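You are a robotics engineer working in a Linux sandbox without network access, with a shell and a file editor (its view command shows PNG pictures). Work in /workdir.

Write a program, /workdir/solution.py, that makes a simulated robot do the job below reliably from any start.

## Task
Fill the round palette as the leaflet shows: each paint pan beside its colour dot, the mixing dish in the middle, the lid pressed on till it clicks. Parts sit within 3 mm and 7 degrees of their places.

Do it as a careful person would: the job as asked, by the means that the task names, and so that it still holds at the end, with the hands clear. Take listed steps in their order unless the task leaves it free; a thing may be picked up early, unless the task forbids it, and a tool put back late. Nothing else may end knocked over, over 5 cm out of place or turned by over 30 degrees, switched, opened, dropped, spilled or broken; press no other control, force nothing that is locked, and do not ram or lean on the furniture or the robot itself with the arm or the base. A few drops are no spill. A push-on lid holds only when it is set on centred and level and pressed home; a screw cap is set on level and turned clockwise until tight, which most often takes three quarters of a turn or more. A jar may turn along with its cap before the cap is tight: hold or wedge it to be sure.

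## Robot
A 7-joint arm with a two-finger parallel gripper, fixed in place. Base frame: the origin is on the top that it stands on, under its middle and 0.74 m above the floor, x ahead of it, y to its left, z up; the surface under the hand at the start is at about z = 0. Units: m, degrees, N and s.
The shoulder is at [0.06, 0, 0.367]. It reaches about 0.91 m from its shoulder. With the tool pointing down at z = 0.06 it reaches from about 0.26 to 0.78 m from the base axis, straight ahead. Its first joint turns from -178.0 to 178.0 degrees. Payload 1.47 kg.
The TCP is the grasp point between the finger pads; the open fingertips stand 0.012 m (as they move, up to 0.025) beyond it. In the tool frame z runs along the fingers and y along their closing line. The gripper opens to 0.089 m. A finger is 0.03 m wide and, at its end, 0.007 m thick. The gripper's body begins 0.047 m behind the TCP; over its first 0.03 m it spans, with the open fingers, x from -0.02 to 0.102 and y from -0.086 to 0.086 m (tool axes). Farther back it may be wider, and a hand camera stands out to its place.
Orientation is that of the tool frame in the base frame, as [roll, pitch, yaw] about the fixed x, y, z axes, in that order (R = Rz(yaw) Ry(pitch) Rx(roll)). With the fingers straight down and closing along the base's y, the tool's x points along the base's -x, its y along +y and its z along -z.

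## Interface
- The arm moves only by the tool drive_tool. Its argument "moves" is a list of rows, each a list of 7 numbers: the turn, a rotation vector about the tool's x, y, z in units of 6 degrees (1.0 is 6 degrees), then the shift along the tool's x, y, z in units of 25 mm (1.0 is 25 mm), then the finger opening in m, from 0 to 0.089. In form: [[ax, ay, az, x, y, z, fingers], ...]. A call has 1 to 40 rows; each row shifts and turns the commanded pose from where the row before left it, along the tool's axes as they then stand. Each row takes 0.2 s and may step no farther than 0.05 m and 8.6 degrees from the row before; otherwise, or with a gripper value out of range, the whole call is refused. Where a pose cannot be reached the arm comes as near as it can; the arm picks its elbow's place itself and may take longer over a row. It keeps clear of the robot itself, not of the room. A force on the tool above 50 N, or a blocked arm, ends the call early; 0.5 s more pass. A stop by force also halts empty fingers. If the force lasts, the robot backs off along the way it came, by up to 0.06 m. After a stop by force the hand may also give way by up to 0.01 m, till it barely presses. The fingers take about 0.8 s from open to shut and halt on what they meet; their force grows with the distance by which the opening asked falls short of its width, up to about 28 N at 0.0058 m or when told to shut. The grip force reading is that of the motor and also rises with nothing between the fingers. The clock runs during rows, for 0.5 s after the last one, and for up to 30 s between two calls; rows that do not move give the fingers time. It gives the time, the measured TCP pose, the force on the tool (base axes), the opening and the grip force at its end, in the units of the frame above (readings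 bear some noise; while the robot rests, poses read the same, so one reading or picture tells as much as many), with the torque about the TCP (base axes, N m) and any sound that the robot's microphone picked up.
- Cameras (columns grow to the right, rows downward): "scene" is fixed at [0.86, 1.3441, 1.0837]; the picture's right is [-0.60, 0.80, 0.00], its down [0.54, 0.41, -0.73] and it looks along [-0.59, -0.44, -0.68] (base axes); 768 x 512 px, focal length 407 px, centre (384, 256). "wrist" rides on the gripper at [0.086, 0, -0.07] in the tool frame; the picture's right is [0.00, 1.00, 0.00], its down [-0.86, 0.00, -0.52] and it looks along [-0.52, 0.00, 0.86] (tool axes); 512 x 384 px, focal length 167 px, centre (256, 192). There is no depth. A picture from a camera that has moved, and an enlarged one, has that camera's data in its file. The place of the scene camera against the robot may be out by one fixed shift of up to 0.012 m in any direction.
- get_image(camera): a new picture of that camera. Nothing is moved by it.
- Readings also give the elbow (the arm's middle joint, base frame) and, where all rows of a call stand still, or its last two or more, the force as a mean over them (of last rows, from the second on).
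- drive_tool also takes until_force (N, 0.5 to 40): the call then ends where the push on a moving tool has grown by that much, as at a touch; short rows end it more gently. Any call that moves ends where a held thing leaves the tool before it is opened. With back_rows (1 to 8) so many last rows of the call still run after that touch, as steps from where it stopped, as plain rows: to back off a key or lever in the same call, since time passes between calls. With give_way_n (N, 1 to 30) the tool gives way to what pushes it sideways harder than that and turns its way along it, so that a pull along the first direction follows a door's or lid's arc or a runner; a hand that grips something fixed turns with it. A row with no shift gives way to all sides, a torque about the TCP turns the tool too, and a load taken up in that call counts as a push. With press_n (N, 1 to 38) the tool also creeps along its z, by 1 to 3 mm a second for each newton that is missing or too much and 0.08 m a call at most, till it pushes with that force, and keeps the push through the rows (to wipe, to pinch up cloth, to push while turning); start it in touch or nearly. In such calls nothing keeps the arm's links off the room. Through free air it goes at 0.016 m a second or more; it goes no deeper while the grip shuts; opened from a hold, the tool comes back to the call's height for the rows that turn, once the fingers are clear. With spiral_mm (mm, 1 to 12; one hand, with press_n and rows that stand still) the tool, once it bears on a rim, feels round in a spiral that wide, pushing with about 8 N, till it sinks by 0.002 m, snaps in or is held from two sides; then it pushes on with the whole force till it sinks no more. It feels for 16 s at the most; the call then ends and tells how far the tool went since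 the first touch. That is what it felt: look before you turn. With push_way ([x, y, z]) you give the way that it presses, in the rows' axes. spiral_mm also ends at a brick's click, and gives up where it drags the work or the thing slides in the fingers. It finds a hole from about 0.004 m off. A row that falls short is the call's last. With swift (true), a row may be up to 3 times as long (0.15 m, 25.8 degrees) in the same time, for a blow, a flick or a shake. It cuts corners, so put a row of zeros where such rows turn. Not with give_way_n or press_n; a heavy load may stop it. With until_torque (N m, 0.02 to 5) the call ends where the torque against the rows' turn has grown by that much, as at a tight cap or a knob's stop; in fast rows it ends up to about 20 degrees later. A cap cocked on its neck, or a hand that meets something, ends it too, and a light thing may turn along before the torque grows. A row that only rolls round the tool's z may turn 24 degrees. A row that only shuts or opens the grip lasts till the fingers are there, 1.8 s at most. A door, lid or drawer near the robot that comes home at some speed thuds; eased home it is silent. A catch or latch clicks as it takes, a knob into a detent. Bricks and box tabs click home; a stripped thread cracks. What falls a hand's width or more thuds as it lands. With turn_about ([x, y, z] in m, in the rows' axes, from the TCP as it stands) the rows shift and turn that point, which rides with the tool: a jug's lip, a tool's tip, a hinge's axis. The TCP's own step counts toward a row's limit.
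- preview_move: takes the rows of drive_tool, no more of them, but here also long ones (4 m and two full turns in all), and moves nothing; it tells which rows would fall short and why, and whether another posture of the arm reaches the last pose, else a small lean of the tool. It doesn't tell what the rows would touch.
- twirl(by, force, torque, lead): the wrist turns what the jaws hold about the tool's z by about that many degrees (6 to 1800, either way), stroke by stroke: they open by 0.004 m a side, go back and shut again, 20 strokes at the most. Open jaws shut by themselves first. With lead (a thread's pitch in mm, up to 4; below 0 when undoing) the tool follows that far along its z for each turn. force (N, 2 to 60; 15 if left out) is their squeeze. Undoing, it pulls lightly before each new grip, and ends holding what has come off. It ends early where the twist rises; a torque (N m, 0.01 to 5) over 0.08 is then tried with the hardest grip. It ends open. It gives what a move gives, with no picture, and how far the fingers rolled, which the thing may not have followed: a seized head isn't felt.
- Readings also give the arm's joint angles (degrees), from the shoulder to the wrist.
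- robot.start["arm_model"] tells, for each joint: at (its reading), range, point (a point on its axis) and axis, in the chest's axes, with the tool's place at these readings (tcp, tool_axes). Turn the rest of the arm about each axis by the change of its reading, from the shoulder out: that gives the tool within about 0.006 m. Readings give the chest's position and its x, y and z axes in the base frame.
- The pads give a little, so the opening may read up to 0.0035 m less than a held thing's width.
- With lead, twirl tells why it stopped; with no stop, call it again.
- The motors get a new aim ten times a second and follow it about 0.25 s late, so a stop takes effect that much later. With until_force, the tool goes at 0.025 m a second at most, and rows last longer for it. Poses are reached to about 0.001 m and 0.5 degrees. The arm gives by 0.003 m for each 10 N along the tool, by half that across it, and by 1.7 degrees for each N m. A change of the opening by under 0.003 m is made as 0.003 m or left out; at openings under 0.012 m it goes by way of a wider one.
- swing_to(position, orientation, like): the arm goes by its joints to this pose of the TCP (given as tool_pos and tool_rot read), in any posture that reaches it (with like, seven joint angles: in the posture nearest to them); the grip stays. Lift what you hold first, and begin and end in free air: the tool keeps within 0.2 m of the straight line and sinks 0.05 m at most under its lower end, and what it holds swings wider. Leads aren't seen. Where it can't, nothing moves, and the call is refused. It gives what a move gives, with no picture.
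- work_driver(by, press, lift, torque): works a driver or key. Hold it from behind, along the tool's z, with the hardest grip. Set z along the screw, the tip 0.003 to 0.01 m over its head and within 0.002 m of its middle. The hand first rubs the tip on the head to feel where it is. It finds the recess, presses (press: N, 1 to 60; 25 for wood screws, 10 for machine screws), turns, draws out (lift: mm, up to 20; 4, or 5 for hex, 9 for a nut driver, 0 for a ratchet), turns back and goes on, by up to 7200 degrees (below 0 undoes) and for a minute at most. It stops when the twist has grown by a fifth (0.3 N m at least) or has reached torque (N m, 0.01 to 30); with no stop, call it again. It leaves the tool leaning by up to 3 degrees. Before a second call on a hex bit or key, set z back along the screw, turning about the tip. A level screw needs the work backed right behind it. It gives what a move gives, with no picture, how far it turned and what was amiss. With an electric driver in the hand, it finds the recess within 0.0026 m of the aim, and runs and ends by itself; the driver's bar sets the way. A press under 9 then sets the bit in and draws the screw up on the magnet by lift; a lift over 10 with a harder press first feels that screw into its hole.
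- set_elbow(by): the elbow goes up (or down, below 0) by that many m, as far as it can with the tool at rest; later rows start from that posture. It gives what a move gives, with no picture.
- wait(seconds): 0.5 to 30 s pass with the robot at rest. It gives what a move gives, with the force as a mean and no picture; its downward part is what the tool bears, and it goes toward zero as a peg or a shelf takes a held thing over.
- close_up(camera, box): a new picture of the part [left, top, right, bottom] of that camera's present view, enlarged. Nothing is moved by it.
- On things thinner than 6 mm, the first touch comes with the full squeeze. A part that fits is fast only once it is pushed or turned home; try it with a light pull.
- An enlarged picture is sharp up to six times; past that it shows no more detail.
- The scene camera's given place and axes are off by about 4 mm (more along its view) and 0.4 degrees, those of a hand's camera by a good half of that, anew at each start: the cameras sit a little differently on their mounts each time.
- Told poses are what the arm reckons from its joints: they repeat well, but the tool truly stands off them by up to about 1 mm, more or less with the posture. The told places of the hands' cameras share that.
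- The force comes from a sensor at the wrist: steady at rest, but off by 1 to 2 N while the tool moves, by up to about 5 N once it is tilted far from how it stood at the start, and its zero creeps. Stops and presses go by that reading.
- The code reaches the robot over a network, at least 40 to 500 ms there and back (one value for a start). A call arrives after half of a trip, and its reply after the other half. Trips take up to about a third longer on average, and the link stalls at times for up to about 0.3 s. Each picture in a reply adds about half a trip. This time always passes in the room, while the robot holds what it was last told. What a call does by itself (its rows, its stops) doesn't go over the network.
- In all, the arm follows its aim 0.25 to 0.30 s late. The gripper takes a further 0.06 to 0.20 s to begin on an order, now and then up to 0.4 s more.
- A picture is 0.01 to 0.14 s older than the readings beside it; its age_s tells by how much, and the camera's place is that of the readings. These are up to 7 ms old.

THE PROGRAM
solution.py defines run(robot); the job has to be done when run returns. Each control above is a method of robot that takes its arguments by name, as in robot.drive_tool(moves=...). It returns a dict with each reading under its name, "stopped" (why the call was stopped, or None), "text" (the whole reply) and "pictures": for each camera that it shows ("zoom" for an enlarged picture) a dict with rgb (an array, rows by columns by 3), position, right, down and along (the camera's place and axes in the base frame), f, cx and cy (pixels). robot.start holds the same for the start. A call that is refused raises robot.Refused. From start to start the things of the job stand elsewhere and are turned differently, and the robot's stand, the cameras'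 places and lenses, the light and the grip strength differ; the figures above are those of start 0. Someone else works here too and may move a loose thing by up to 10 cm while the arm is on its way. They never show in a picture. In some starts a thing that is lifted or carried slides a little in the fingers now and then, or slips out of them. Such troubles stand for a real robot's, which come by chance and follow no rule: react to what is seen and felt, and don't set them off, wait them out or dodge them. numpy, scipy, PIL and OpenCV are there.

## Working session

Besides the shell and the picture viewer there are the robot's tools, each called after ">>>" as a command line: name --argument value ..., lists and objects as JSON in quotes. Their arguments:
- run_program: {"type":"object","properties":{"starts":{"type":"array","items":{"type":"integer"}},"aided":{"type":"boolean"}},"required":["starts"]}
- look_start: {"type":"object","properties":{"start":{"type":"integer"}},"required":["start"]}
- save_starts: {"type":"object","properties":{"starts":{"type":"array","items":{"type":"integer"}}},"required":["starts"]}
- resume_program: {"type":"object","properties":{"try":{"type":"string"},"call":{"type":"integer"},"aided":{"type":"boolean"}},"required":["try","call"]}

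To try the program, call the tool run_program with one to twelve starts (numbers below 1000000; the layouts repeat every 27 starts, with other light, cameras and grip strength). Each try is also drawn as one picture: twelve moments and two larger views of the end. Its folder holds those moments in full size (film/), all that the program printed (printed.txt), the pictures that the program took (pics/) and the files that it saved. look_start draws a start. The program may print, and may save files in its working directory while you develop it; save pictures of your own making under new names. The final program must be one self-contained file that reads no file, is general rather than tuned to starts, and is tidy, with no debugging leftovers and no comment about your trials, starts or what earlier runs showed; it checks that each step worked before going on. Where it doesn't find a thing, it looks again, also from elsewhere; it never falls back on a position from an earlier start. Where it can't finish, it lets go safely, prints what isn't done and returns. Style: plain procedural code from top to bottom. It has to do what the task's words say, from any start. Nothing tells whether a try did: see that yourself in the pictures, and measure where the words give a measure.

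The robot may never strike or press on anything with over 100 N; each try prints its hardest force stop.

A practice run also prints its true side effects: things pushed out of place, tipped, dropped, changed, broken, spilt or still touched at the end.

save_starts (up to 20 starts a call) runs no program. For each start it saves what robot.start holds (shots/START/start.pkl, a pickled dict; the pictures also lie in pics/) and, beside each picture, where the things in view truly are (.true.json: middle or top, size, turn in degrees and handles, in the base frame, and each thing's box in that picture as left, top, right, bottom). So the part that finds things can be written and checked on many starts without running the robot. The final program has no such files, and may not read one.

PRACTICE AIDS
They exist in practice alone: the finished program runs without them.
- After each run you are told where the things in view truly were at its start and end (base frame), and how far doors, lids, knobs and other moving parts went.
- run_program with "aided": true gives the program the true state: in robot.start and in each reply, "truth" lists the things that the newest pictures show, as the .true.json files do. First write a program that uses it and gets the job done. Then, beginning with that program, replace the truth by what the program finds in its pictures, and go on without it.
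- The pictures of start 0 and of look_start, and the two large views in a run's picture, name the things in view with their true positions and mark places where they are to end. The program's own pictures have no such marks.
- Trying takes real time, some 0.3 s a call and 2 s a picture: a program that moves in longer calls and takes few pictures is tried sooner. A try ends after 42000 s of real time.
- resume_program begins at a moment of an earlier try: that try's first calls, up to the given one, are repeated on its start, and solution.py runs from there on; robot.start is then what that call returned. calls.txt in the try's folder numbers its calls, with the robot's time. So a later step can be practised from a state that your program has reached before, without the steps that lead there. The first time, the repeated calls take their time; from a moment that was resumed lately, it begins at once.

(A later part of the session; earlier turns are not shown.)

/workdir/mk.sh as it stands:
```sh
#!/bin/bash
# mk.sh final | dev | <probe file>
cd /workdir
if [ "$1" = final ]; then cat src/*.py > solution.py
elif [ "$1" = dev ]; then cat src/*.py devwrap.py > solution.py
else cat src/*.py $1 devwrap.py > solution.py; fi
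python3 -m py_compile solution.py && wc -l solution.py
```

>>> run_program --starts '[114,117,118,120,121,124]'

```text
start 114: the program ran to its end; ended at 989 s after 524 calls; force stops 0; side effects: none; picture: runs/024_start114/film.png
truly, at the start (base frame, m): yellow paint pan middle [0.361, 0.186, 0.015], turned -120.0 degrees; orange paint pan middle [0.136, -0.129, 0.018], turned -155.0 degrees; red paint pan middle [0.559, 0.143, 0.018], turned -44.0 degrees; pink paint pan middle [0.575, 0.288, 0.018], turned -99.0 degrees; purple paint pan middle [0.202, -0.004, 0.018], turned -107.0 degrees; blue paint pan middle [0.536, 0.023, 0.018], turned -120.0 degrees; teal paint pan middle [0.472, 0.251, 0.018], turned 173.0 degrees; gold paint pan middle [0.452, 0.112, 0.018], turned 103.0 degrees; brown paint pan middle [0.608, 0.185, 0.018], turned -45.0 degrees; grey paint pan middle [0.045, -0.221, 0.018], turned -143.0 degrees; black paint pan middle [0.619, 0.112, 0.018], turned -27.0 degrees; mixing dish middle [0.684, 0.214, 0.017], turned -121.0 degrees; clear palette lid middle [0.225, -0.26, 0.033], turned -135.0 degrees; round palette middle [0.373, -0.048, 0.018], turned -135.0 degrees; palette board middle [0.373, -0.048, 0.005], turned -135.0 degrees
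truly, at the end (base frame, m): yellow paint pan middle [0.416, -0.09, 0.029], turned -135.0 degrees; orange paint pan middle [0.389, -0.105, 0.029], turned -166.0 degrees; red paint pan middle [0.359, -0.105, 0.029], turned 165.0 degrees; pink paint pan middle [0.332, -0.09, 0.029], turned 135.0 degrees; purple paint pan middle [0.316, -0.063, 0.029], turned 105.0 degrees; blue paint pan middle [0.316, -0.033, 0.029], turned 75.0 degrees; teal paint pan middle [0.332, -0.007, 0.029], turned 45.0 degrees; green paint pan middle [0.358, 0.009, 0.029], turned 15.0 degrees; gold paint pan middle [0.389, 0.009, 0.029], turned -15.0 degrees; brown paint pan middle [0.415, -0.007, 0.029], turned -45.0 degrees; grey paint pan middle [0.431, -0.033, 0.029], turned -75.0 degrees; black paint pan middle [0.431, -0.063, 0.029], turned -105.0 degrees; mixing dish middle [0.374, -0.048, 0.031], turned -53.0 degrees; clear palette lid middle [0.374, -0.048, 0.044], turned -80.0 degrees; round palette middle [0.374, -0.048, 0.018], turned -135.0 degrees; palette board middle [0.373, -0.048, 0.005], turned -135.0 degrees
orange: the hand is held up on its way down
teal: it has slipped out of the fingers
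green: it has slipped out of the fingers
Done: the palette is filled and its lid has clicked.
calls 525 pics 145 robot time 988.6 real 667

start 117: the program ran to its end; ended at 743 s after 421 calls; force stops 0; side effects: none; picture: runs/024_start117/film.png
truly, at the start (base frame, m): yellow paint pan middle [0.475, 0.188, 0.018], turned -38.0 degrees; orange paint pan middle [0.255, -0.043, 0.018], turned -132.0 degrees; red paint pan middle [0.63, 0.208, 0.018], turned -29.0 degrees; pink paint pan middle [0.664, 0.382, 0.013], turned -158.0 degrees; purple paint pan middle [0.241, 0.215, 0.009], turned -95.0 degrees; blue paint pan middle [0.619, 0.051, 0.018], turned -75.0 degrees; teal paint pan middle [0.574, 0.284, 0.018], turned -97.0 degrees; green paint pan middle [0.161, -0.105, 0.018], turned -155.0 degrees; gold paint pan middle [0.548, 0.128, 0.018], turned -29.0 degrees; brown paint pan middle [0.665, 0.302, 0.018], turned -34.0 degrees; grey paint pan middle [0.115, -0.151, 0.018], turned -143.0 degrees; black paint pan middle [0.752, 0.089, 0.016], turned 156.0 degrees; mixing dish middle [0.818, 0.221, 0.017], turned -165.0 degrees; clear palette lid middle [0.296, -0.19, 0.033], turned -135.0 degrees; round palette middle [0.444, 0.023, 0.018], turned -135.0 degrees; palette board middle [0.444, 0.023, 0.005], turned -135.0 degrees
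truly, at the end (base frame, m): yellow paint pan middle [0.486, -0.02, 0.029], turned -135.0 degrees; orange paint pan middle [0.459, -0.035, 0.029], turned -165.0 degrees; red paint pan middle [0.429, -0.035, 0.029], turned 165.0 degrees; pink paint pan middle [0.403, -0.02, 0.029], turned 135.0 degrees; purple paint pan middle [0.387, 0.007, 0.029], turned 105.0 degrees; blue paint pan middle [0.388, 0.037, 0.029], turned 75.0 degrees; teal paint pan middle [0.402, 0.064, 0.029], turned 45.0 degrees; green paint pan middle [0.43, 0.08, 0.029], turned 15.0 degrees; gold paint pan middle [0.459, 0.08, 0.029], turned -15.0 degrees; brown paint pan middle [0.486, 0.064, 0.029], turned -45.0 degrees; grey paint pan middle [0.501, 0.038, 0.029], turned -75.0 degrees; black paint pan middle [0.502, 0.008, 0.029], turned -105.0 degrees; mixing dish middle [0.444, 0.023, 0.031], turned -178.0 degrees; clear palette lid middle [0.444, 0.022, 0.044], turned -91.0 degrees; round palette middle [0.444, 0.022, 0.018], turned -135.0 degrees; palette board middle [0.444, 0.023, 0.005], turned -135.0 degrees
Done: the palette is filled and its lid has clicked.
calls 422 pics 127 robot time 742.7 real 498

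start 118: the program ran to its end; ended at 772 s after 447 calls; force stops 0; side effects: none; picture: runs/024_start118/film.png
truly, at the start (base frame, m): yellow paint pan middle [0.505, -0.177, 0.018], turned 129.0 degrees; orange paint pan middle [0.105, -0.188, 0.018], turned 160.0 degrees; red paint pan middle [0.56, -0.306, 0.018], turned -174.0 degrees; pink paint pan middle [0.677, -0.172, 0.018], turned -131.0 degrees; purple paint pan middle [0.232, -0.125, 0.015], turned 75.0 degrees; blue paint pan middle [0.507, -0.399, 0.018], turned 168.0 degrees; teal paint pan middle [0.575, -0.223, 0.018], turned 134.0 degrees; gold paint pan middle [0.494, -0.258, 0.018], turned -4.0 degrees; brown paint pan middle [0.734, -0.258, 0.016], turned -111.0 degrees; black paint pan middle [0.632, -0.447, 0.018], turned -46.0 degrees; mixing dish middle [0.737, -0.465, 0.016], turned 85.0 degrees; clear palette lid middle [0.075, -0.343, 0.033], turned 180.0 degrees; round palette middle [0.33, -0.298, 0.018], turned -180.0 degrees; palette board middle [0.33, -0.298, 0.005], turned -180.0 degrees
truly, at the end (base frame, m): yellow paint pan middle [0.33, -0.357, 0.029], turned 180.0 degrees; orange paint pan middle [0.301, -0.349, 0.029], turned 150.0 degrees; red paint pan middle [0.279, -0.329, 0.029], turned 120.0 degrees; pink paint pan middle [0.271, -0.298, 0.029], turned 90.0 degrees; purple paint pan middle [0.279, -0.268, 0.029], turned 60.0 degrees; blue paint pan middle [0.301, -0.246, 0.029], turned 30.0 degrees; teal paint pan middle [0.33, -0.239, 0.029], turned 0.0 degrees; green paint pan middle [0.361, -0.247, 0.029], turned -30.0 degrees; gold paint pan middle [0.381, -0.269, 0.029], turned -60.0 degrees; brown paint pan middle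 [0.389, -0.298, 0.029], turned -90.0 degrees; grey paint pan middle [0.382, -0.327, 0.029], turned -120.0 degrees; black paint pan middle [0.36, -0.349, 0.029], turned -150.0 degrees; mixing dish middle [0.33, -0.297, 0.031], turned 41.0 degrees; clear palette lid middle [0.33, -0.298, 0.044], turned -136.0 degrees; round palette middle [0.33, -0.298, 0.018], turned 180.0 degrees; palette board middle [0.33, -0.298, 0.005], turned 180.0 degrees
Done: the palette is filled and its lid has clicked.
calls 448 pics 132 robot time 772.0 real 516

start 120: the program ran to its end; ended at 734 s after 417 calls; force stops 0; side effects: none; picture: runs/024_start120/film.png
truly, at the start (base frame, m): yellow paint pan middle [0.221, 0.401, 0.018], turned -51.0 degrees; orange paint pan middle [0.235, 0.022, 0.018], turned 178.0 degrees; red paint pan middle [0.263, 0.472, 0.018], turned 124.0 degrees; pink paint pan middle [0.174, 0.555, 0.018], turned -95.0 degrees; blue paint pan middle [0.421, 0.385, 0.018], turned 65.0 degrees; teal paint pan middle [0.163, 0.468, 0.018], turned -158.0 degrees; green paint pan middle [0.188, -0.06, 0.018], turned -110.0 degrees; gold paint pan middle [0.312, 0.399, 0.018], turned -180.0 degrees; brown paint pan middle [0.302, 0.542, 0.018], turned 60.0 degrees; grey paint pan middle [0.188, -0.125, 0.018], turned -98.0 degrees; black paint pan middle [0.389, 0.49, 0.018], turned 128.0 degrees; mixing dish middle [0.444, 0.583, 0.02], turned -142.0 degrees; clear palette lid middle [0.389, -0.1, 0.033], turned 86.0 degrees; leaflet middle [0.573, 0.23, 0.133], turned -90.0 degrees; round palette middle [0.298, 0.23, 0.018], turned -90.0 degrees; palette board middle [0.298, 0.23, 0.005], turned -90.0 degrees
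truly, at the end (base frame, m): yellow paint pan middle [0.358, 0.231, 0.029], turned -90.0 degrees; orange paint pan middle [0.349, 0.2, 0.029], turned -120.0 degrees; red paint pan middle [0.328, 0.18, 0.029], turned -150.0 degrees; pink paint pan middle [0.298, 0.171, 0.029], turned 180.0 degrees; purple paint pan middle [0.269, 0.179, 0.029], turned 150.0 degrees; blue paint pan middle [0.247, 0.201, 0.029], turned 120.0 degrees; teal paint pan middle [0.24, 0.23, 0.029], turned 90.0 degrees; green paint pan middle [0.247, 0.261, 0.029], turned 60.0 degrees; gold paint pan middle [0.269, 0.281, 0.029], turned 30.0 degrees; brown paint pan middle [0.298, 0.289, 0.029], turned 0.0 degrees; grey paint pan middle [0.329, 0.282, 0.029], turned -30.0 degrees; black paint pan middle [0.349, 0.259, 0.029], turned -60.0 degrees; mixing dish middle [0.298, 0.23, 0.031], turned 160.0 degrees; clear palette lid middle [0.298, 0.23, 0.044], turned 144.0 degrees; round palette middle [0.298, 0.23, 0.018], turned -90.0 degrees; palette board middle [0.298, 0.23, 0.005], turned -90.0 degrees
truly, parts that move: window handle turns from 0 (shut) to 90 (open) degrees: 0 at the start, 0 to 0 on the way, 0 at the end
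Done: the palette is filled and its lid has clicked.
calls 418 pics 119 robot time 734.0 real 498

start 121: the program ran to its end; ended at 641 s after 404 calls; force stops 0; side effects: none; picture: runs/024_start121/film.png
truly, at the start (base frame, m): yellow paint pan middle [0.221, -0.42, 0.018], turned 23.0 degrees; orange paint pan middle [-0.024, -0.226, 0.018], turned 102.0 degrees; red paint pan middle [0.21, -0.603, 0.018], turned 140.0 degrees; pink paint pan middle [0.418, -0.41, 0.009], turned -80.0 degrees; purple paint pan middle [0.097, -0.263, 0.014], turned -69.0 degrees; blue paint pan middle [0.067, -0.612, 0.018], turned -113.0 degrees; teal paint pan middle [0.253, -0.508, 0.018], turned 106.0 degrees; green paint pan middle [-0.105, -0.161, 0.018], turned 115.0 degrees; gold paint pan middle [0.187, -0.529, 0.018], turned 24.0 degrees; brown paint pan middle [0.267, -0.66, 0.018], turned 160.0 degrees; grey paint pan middle [-0.151, -0.115, 0.018], turned 127.0 degrees; black paint pan middle [0.15, -0.663, 0.018], turned 150.0 degrees; mixing dish middle [0.238, -0.742, 0.02], turned 26.0 degrees; clear palette lid middle [-0.189, -0.296, 0.033], turned 135.0 degrees
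truly, at the end (base frame, m): yellow paint pan middle [-0.02, -0.486, 0.029], turned 135.0 degrees; orange paint pan middle [-0.034, -0.459, 0.029], turned 105.0 degrees; red paint pan middle [-0.034, -0.428, 0.029], turned 75.0 degrees; pink paint pan middle [-0.019, -0.402, 0.029], turned 45.0 degrees; purple paint pan middle [0.008, -0.387, 0.029], turned 15.0 degrees; blue paint pan middle [0.039, -0.387, 0.029], turned -15.0 degrees; teal paint pan middle [0.064, -0.403, 0.029], turned -45.0 degrees; green paint pan middle [0.08, -0.43, 0.029], turned -75.0 degrees; gold paint pan middle [0.08, -0.46, 0.029], turned -105.0 degrees; brown paint pan middle [0.065, -0.486, 0.029], turned -135.0 degrees; grey paint pan middle [0.038, -0.502, 0.029], turned -165.0 degrees; black paint pan middle [0.008, -0.501, 0.029], turned 165.0 degrees; mixing dish middle [0.023, -0.444, 0.031], turned 2.0 degrees; clear palette lid middle [0.023, -0.444, 0.044], turned 164.0 degrees; round palette middle [0.023, -0.444, 0.018], turned 135.0 degrees; palette board middle [0.023, -0.444, 0.005], turned 135.0 degrees
Done: the palette is filled and its lid has clicked.
calls 405 pics 122 robot time 640.8 real 441

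start 124: the program ran to its end; ended at 690 s after 441 calls; force stops 0; side effects: none; picture: runs/024_start124/film.png
truly, at the start (base frame, m): yellow paint pan middle [0.506, -0.212, 0.018], turned 103.0 degrees; orange paint pan middle [0.147, -0.189, 0.018], turned -129.0 degrees; red paint pan middle [0.575, -0.278, 0.018], turned -175.0 degrees; pink paint pan middle [0.65, -0.176, 0.018], turned 46.0 degrees; purple paint pan middle [0.217, -0.136, 0.018], turned 157.0 degrees; blue paint pan middle [0.531, -0.37, 0.018], turned 122.0 degrees; teal paint pan middle [0.575, -0.193, 0.018], turned -168.0 degrees; green paint pan middle [0.04, -0.188, 0.018], turned 160.0 degrees; gold paint pan middle [0.495, -0.278, 0.018], turned -175.0 degrees; brown paint pan middle [0.709, -0.267, 0.018], turned 146.0 degrees; grey paint pan middle [-0.025, -0.188, 0.018], turned 172.0 degrees; black paint pan middle [0.595, -0.472, 0.015], turned -126.0 degrees; mixing dish middle [0.611, -0.376, 0.02], turned 125.0 degrees; clear palette lid middle [0.075, -0.343, 0.033], turned -180.0 degrees; round palette middle [0.33, -0.298, 0.018], turned -180.0 degrees; palette board middle [0.33, -0.298, 0.005], turned -180.0 degrees
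truly, at the end (base frame, m): yellow paint pan middle [0.33, -0.357, 0.029], turned 180.0 degrees; orange paint pan middle [0.302, -0.349, 0.029], turned 150.0 degrees; red paint pan middle [0.279, -0.328, 0.029], turned 120.0 degrees; pink paint pan middle [0.271, -0.298, 0.029], turned 90.0 degrees; purple paint pan middle [0.279, -0.268, 0.029], turned 60.0 degrees; blue paint pan middle [0.3, -0.248, 0.029], turned 30.0 degrees; teal paint pan middle [0.33, -0.239, 0.029], turned 0.0 degrees; green paint pan middle [0.36, -0.248, 0.029], turned -30.0 degrees; gold paint pan middle [0.382, -0.268, 0.029], turned -60.0 degrees; brown paint pan middle [0.389, -0.298, 0.029], turned -90.0 degrees; grey paint pan middle [0.381, -0.328, 0.029], turned -120.0 degrees; black paint pan middle [0.36, -0.349, 0.029], turned -150.0 degrees; mixing dish middle [0.33, -0.299, 0.031], turned 95.0 degrees; clear palette lid middle [0.33, -0.298, 0.044], turned -136.0 degrees; round palette middle [0.33, -0.298, 0.018], turned -180.0 degrees; palette board middle [0.33, -0.298, 0.005], turned -180.0 degrees
Done: the palette is filled and its lid has clicked.
calls 442 pics 127 robot time 689.7 real 479
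```

```bash
cd /workdir && python3 an.py 024 | grep -v "locate_palette True\|measure_grip True\|plan_fetch.*pitch" | cut -c1-150; python3 an.py 024_start114 0 9999 | grep -A4 "TROUBLE it has" | cut -c1-130; cp -r src src_024; ./mk.sh probe_drop.py
```

```text
== 024_start114
  80  144.1 come_to TROUBLE the hand is held up on its way down
 246  474.7 !! carry<take stopped in row 5: the held thing left the tool; the commanded pose is now the measured one None
 246  476.6 take TROUBLE it has slipped out of the fingers
 304  584.6 !! carry<deliver stopped in row 16: the held thing left the tool; the commanded pose is now the measured one None
 304  588.5 deliver TROUBLE it has slipped out of the fingers
 347  677.5 lower False off [ 0.9  0.   5.2 -0.1  0.2 -0.2] F [0.6, -0.3, 0.9] stop
 355  690.3 lower False off [-0.4  0.4  4.2  0.1 -0.2  0. ] F [0.3, 0.0, 0.6] stop
 363  702.9 lower False off [ 0.8  0.1  5.2  0.1 -0.   0.5] F [0.3, -0.2, 1.2] stop
 448  851.5 lower False off [-0.5  1.   4.9  0.2 -0.1  0.1] F [-0.6, 0.2, 0.5] stop
 497  935.1 come_to False 
== 024_start117
== 024_start118
 406  697.8 locate_palette False moved [ 0. -0.  0.  0.  0.  0.]
== 024_start120
 250  439.6 lower False off [ 0.3  0.3  4.1  0.2 -0.  -0.1] F [0.4, -0.5, -1.2] stop
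== 024_start121
== 024_start124
 198  307.5 lower False off [-1.1 -1.1  5.4 -0.2  0.  -0. ] F [0.5, -0.1, 0.2] stop
 246  476.6 take TROUBLE it has slipped out of the fingers
 253  485.9 study teal 2 
 254  488.1 search True calls 1
 254  488.1 plan_fetch teal at [0.468 0.251 0.027] pitch 15 tilt 0>0 cost 0.9 fits True along False skew False
 260  497.4 come_to True 
--
 304  588.5 deliver TROUBLE it has slipped out of the fingers
 310  598.9 study green 2 
 311  601.6 search True calls 1
 311  601.6 plan_fetch green at [0.543 0.073 0.027] pitch 15 tilt 0>0 cost 0.6 fits True along False skew False
 316  611.7 come_to True 
1967 solution.py
```

>>> run_program --starts '[41,47,50,63]' --aided true

```text
start 41: the program ran to its end; ended at 1452 s after 879 calls; force stops 0; side effects: none; picture: runs/025_start41/film.png
truly, at the start (base frame, m): yellow paint pan middle [0.512, 0.212, 0.018], turned -150.0 degrees; orange paint pan middle [0.207, -0.059, 0.018], turned -155.0 degrees; red paint pan middle [0.603, 0.21, 0.018], turned -130.0 degrees; pink paint pan middle [0.62, 0.428, 0.013], turned 180.0 degrees; purple paint pan middle [0.246, 0.035, 0.018], turned -120.0 degrees; blue paint pan middle [0.607, 0.126, 0.018], turned -99.0 degrees; teal paint pan middle [0.548, 0.305, 0.018], turned -96.0 degrees; green paint pan middle [0.161, -0.105, 0.018], turned -155.0 degrees; gold paint pan middle [0.547, 0.153, 0.018], turned -130.0 degrees; brown paint pan middle [0.692, 0.294, 0.018], turned -143.0 degrees; grey paint pan middle [0.115, -0.151, 0.018], turned -143.0 degrees; black paint pan middle [0.7, 0.127, 0.018], turned -55.0 degrees; mixing dish middle [0.74, 0.217, 0.02], turned -35.0 degrees; clear palette lid middle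 [0.296, -0.19, 0.033], turned -135.0 degrees; round palette middle [0.444, 0.023, 0.018], turned -135.0 degrees; leaflet middle [0.66, -0.16, 0.133], turned -136.0 degrees
truly, at the end (base frame, m): yellow paint pan middle [0.486, -0.019, 0.029], turned -135.0 degrees; orange paint pan middle [0.459, -0.035, 0.029], turned -165.0 degrees; red paint pan middle [0.43, -0.035, 0.029], turned 165.0 degrees; pink paint pan middle [0.403, -0.02, 0.029], turned 135.0 degrees; purple paint pan middle [0.387, 0.008, 0.029], turned 105.0 degrees; blue paint pan middle [0.388, 0.038, 0.029], turned 75.0 degrees; teal paint pan middle [0.402, 0.065, 0.029], turned 45.0 degrees; green paint pan middle [0.429, 0.08, 0.029], turned 15.0 degrees; gold paint pan middle [0.459, 0.079, 0.029], turned -15.0 degrees; brown paint pan middle [0.485, 0.064, 0.029], turned -45.0 degrees; grey paint pan middle [0.501, 0.038, 0.029], turned -75.0 degrees; black paint pan middle [0.501, 0.007, 0.029], turned -105.0 degrees; mixing dish middle [0.445, 0.023, 0.031], turned -28.0 degrees; clear palette lid middle [0.444, 0.023, 0.044], turned -37.0 degrees; round palette middle [0.444, 0.023, 0.018], turned -135.0 degrees; palette board middle [0.444, 0.023, 0.005], turned -135.0 degrees
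truly, parts that move: window handle turns from 0 (shut) to 90 (open) degrees: 0 at the start, 0 to 0 on the way, 0 at the end
grey: it is not where it was
Done: the palette is filled and its lid has clicked.
calls 880 pics 251 robot time 1451.7 real 1039

start 47: the program ran to its end; ended at 1894 s after 982 calls; force stops 0; side effects: none; picture: runs/025_start47/film.png
truly, at the start (base frame, m): yellow paint pan middle [0.509, -0.21, 0.018], turned -83.0 degrees; orange paint pan middle [0.105, -0.188, 0.018], turned 160.0 degrees; red paint pan middle [0.595, -0.302, 0.018], turned -59.0 degrees; pink paint pan middle [0.689, -0.137, 0.018], turned 45.0 degrees; purple paint pan middle [0.235, -0.142, 0.018], turned -65.0 degrees; blue paint pan middle [0.485, -0.372, 0.018], turned -38.0 degrees; teal paint pan middle [0.575, -0.193, 0.018], turned -168.0 degrees; green paint pan middle [0.04, -0.188, 0.018], turned 160.0 degrees; gold paint pan middle [0.511, -0.263, 0.018], turned -175.0 degrees; brown paint pan middle [0.744, -0.402, 0.009], turned -2.0 degrees; grey paint pan middle [-0.025, -0.188, 0.018], turned 172.0 degrees; black paint pan middle [0.566, -0.378, 0.018], turned -73.0 degrees; mixing dish middle [0.663, -0.416, 0.02], turned -149.0 degrees; clear palette lid middle [0.075, -0.343, 0.033], turned 180.0 degrees; round palette middle [0.33, -0.298, 0.018], turned -180.0 degrees; palette board middle [0.33, -0.298, 0.005], turned -180.0 degrees
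truly, at the end (base frame, m): yellow paint pan middle [0.33, -0.358, 0.029], turned -180.0 degrees; orange paint pan middle [0.3, -0.349, 0.029], turned 150.0 degrees; red paint pan middle [0.278, -0.327, 0.029], turned 120.0 degrees; pink paint pan middle [0.271, -0.297, 0.029], turned 90.0 degrees; purple paint pan middle [0.28, -0.269, 0.029], turned 60.0 degrees; blue paint pan middle [0.301, -0.247, 0.029], turned 30.0 degrees; teal paint pan middle [0.33, -0.239, 0.029], turned 0.0 degrees; green paint pan middle [0.36, -0.247, 0.029], turned -30.0 degrees; gold paint pan middle [0.382, -0.269, 0.029], turned -60.0 degrees; brown paint pan middle [0.39, -0.299, 0.029], turned -90.0 degrees; grey paint pan middle [0.382, -0.328, 0.029], turned -120.0 degrees; black paint pan middle [0.359, -0.349, 0.029], turned -150.0 degrees; mixing dish middle [0.33, -0.299, 0.031], turned 165.0 degrees; clear palette lid middle [0.33, -0.298, 0.044], turned -144.0 degrees; round palette middle [0.33, -0.298, 0.018], turned 180.0 degrees; palette board middle [0.33, -0.298, 0.005], turned 180.0 degrees
truly, parts that move: window handle turns from 0 (shut) to 90 (open) degrees: 0 at the start, 0 to 0 on the way, 0 at the end
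orange: the hand is held up on its way down
orange: the hand is held up on its way down
orange: the arm refuses the swing: it found no way there; nothing moved
orange: the fingers meet something
orange: it is not where it was
orange: the hand is held up on its way down
orange: the hand is held up on its way down
brown: it has slipped out of the fingers
grey: the fingers do not close on it
Done: the palette is filled and its lid has clicked.
calls 983 pics 270 robot time 1893.9 real 1325

start 50: the program ran to its end; ended at 2739 s after 1318 calls; force stops 0; side effects: none; picture: runs/025_start50/film.png
truly, at the start (base frame, m): yellow paint pan middle [0.416, 0.143, 0.018], turned -123.0 degrees; orange paint pan middle [0.136, -0.129, 0.018], turned -155.0 degrees; red paint pan middle [0.532, 0.139, 0.018], turned -130.0 degrees; pink paint pan middle [0.519, 0.281, 0.018], turned 91.0 degrees; purple paint pan middle [0.156, -0.049, 0.018], turned 38.0 degrees; blue paint pan middle [0.553, -0.03, 0.018], turned 145.0 degrees; teal paint pan middle [0.45, 0.223, 0.018], turned 4.0 degrees; gold paint pan middle [0.508, 0.075, 0.018], turned -51.0 degrees; brown paint pan middle [0.589, 0.196, 0.018], turned -110.0 degrees; black paint pan middle [0.684, 0.05, 0.018], turned 34.0 degrees; mixing dish middle [0.68, 0.216, 0.017], turned -91.0 degrees; clear palette lid middle [0.225, -0.26, 0.033], turned -135.0 degrees; round palette middle [0.373, -0.048, 0.018], turned -135.0 degrees; palette board middle [0.373, -0.048, 0.005], turned -135.0 degrees
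truly, at the end (base frame, m): yellow paint pan middle [0.415, -0.091, 0.029], turned -135.0 degrees; orange paint pan middle [0.39, -0.106, 0.029], turned -165.0 degrees; red paint pan middle [0.359, -0.106, 0.029], turned 165.0 degrees; pink paint pan middle [0.331, -0.09, 0.029], turned 135.0 degrees; purple paint pan middle [0.316, -0.064, 0.029], turned 105.0 degrees; blue paint pan middle [0.316, -0.032, 0.029], turned 75.0 degrees; teal paint pan middle [0.332, -0.007, 0.029], turned 45.0 degrees; green paint pan middle [0.357, 0.009, 0.029], turned 15.0 degrees; gold paint pan middle [0.388, 0.008, 0.029], turned -15.0 degrees; brown paint pan middle [0.415, -0.007, 0.029], turned -45.0 degrees; grey paint pan middle [0.43, -0.034, 0.029], turned -75.0 degrees; black paint pan middle [0.604, -0.056, 0.017], turned -89.0 degrees; mixing dish middle [0.68, 0.216, 0.017], turned -91.0 degrees; clear palette lid middle [0.224, -0.26, 0.033], turned -135.0 degrees; round palette middle [0.373, -0.048, 0.018], turned -135.0 degrees; palette board middle [0.373, -0.048, 0.005], turned -135.0 degrees
truly, parts that move: window handle turns from 0 (shut) to 90 (open) degrees: 0 at the start, 0 to 0 on the way, 0 at the end
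orange: the hand is held up on its way down
grey: it is nowhere to be seen
black: there is no way to take it
grey: it is nowhere to be seen
black: there is no way to take it
grey: it is not where it was
black: there is no way to take it
Not done: the lid is not pressed on; not in place: black, dish, lid.
calls 1319 pics 372 robot time 2738.7 real 1614

start 63: the program ran to its end; ended at 1414 s after 863 calls; force stops 0; side effects: none; picture: runs/025_start63/film.png
truly, at the start (base frame, m): yellow paint pan middle [0.475, 0.188, 0.018], turned -38.0 degrees; orange paint pan middle [0.255, -0.043, 0.018], turned -132.0 degrees; red paint pan middle [0.63, 0.208, 0.018], turned -29.0 degrees; pink paint pan middle [0.664, 0.382, 0.013], turned -158.0 degrees; purple paint pan middle [0.241, 0.215, 0.009], turned -95.0 degrees; blue paint pan middle [0.619, 0.051, 0.018], turned -75.0 degrees; teal paint pan middle [0.574, 0.284, 0.018], turned -97.0 degrees; green paint pan middle [0.161, -0.105, 0.018], turned -155.0 degrees; gold paint pan middle [0.548, 0.128, 0.018], turned -29.0 degrees; brown paint pan middle [0.665, 0.302, 0.018], turned -34.0 degrees; grey paint pan middle [0.115, -0.151, 0.018], turned -143.0 degrees; black paint pan middle [0.752, 0.089, 0.016], turned 156.0 degrees; mixing dish middle [0.818, 0.221, 0.017], turned -165.0 degrees; clear palette lid middle [0.296, -0.19, 0.033], turned -135.0 degrees
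truly, at the end (base frame, m): yellow paint pan middle [0.486, -0.019, 0.029], turned -135.0 degrees; orange paint pan middle [0.46, -0.034, 0.029], turned -165.0 degrees; red paint pan middle [0.43, -0.035, 0.029], turned 165.0 degrees; pink paint pan middle [0.403, -0.019, 0.029], turned 135.0 degrees; purple paint pan middle [0.387, 0.008, 0.029], turned 105.0 degrees; blue paint pan middle [0.388, 0.038, 0.029], turned 75.0 degrees; teal paint pan middle [0.403, 0.064, 0.029], turned 45.0 degrees; green paint pan middle [0.43, 0.079, 0.029], turned 15.0 degrees; gold paint pan middle [0.46, 0.079, 0.029], turned -15.0 degrees; brown paint pan middle [0.487, 0.064, 0.029], turned -45.0 degrees; grey paint pan middle [0.501, 0.038, 0.029], turned -75.0 degrees; black paint pan middle [0.502, 0.007, 0.029], turned -105.0 degrees; mixing dish middle [0.445, 0.023, 0.031], turned 141.0 degrees; clear palette lid middle [0.445, 0.023, 0.044], turned -46.0 degrees; round palette middle [0.445, 0.023, 0.018], turned -135.0 degrees; palette board middle [0.444, 0.023, 0.005], turned -135.0 degrees
orange: the arm would fall short
orange: the arm would fall short
orange: the fingers do not close on it
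orange: the arm refuses the swing: it found no way there; nothing moved
Done: the palette is filled and its lid has clicked.
calls 864 pics 251 robot time 1414.0 real 1025
```

```bash
cd /workdir && diff -rq src src_024; cat mk.sh; ./mk.sh final && wc -l solution.py && ls runs | tail -20 && cat runs/025_start50/printed.txt | tail -40
```

```text
#!/bin/bash
# mk.sh final | dev | <probe file>
cd /workdir
if [ "$1" = final ]; then cat src/*.py > solution.py
elif [ "$1" = dev ]; then cat src/*.py devwrap.py > solution.py
else cat src/*.py $1 devwrap.py > solution.py; fi
python3 -m py_compile solution.py && wc -l solution.py
1866 solution.py
1866 solution.py
021_start30
021_start34
021_start41
022_start106
022_start107
022_start108
022_start109
022_start110
022_start111
023_start111
024_start114
024_start117
024_start118
024_start120
024_start121
024_start124
025_start41
025_start47
025_start50
025_start63
orange: the hand is held up on its way down
grey: it is nowhere to be seen
black: there is no way to take it
grey: it is nowhere to be seen
black: there is no way to take it
grey: it is not where it was
black: there is no way to take it
Not done: the lid is not pressed on; not in place: black, dish, lid.
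calls 1319 pics 372 robot time 2738.7 real 1614
```

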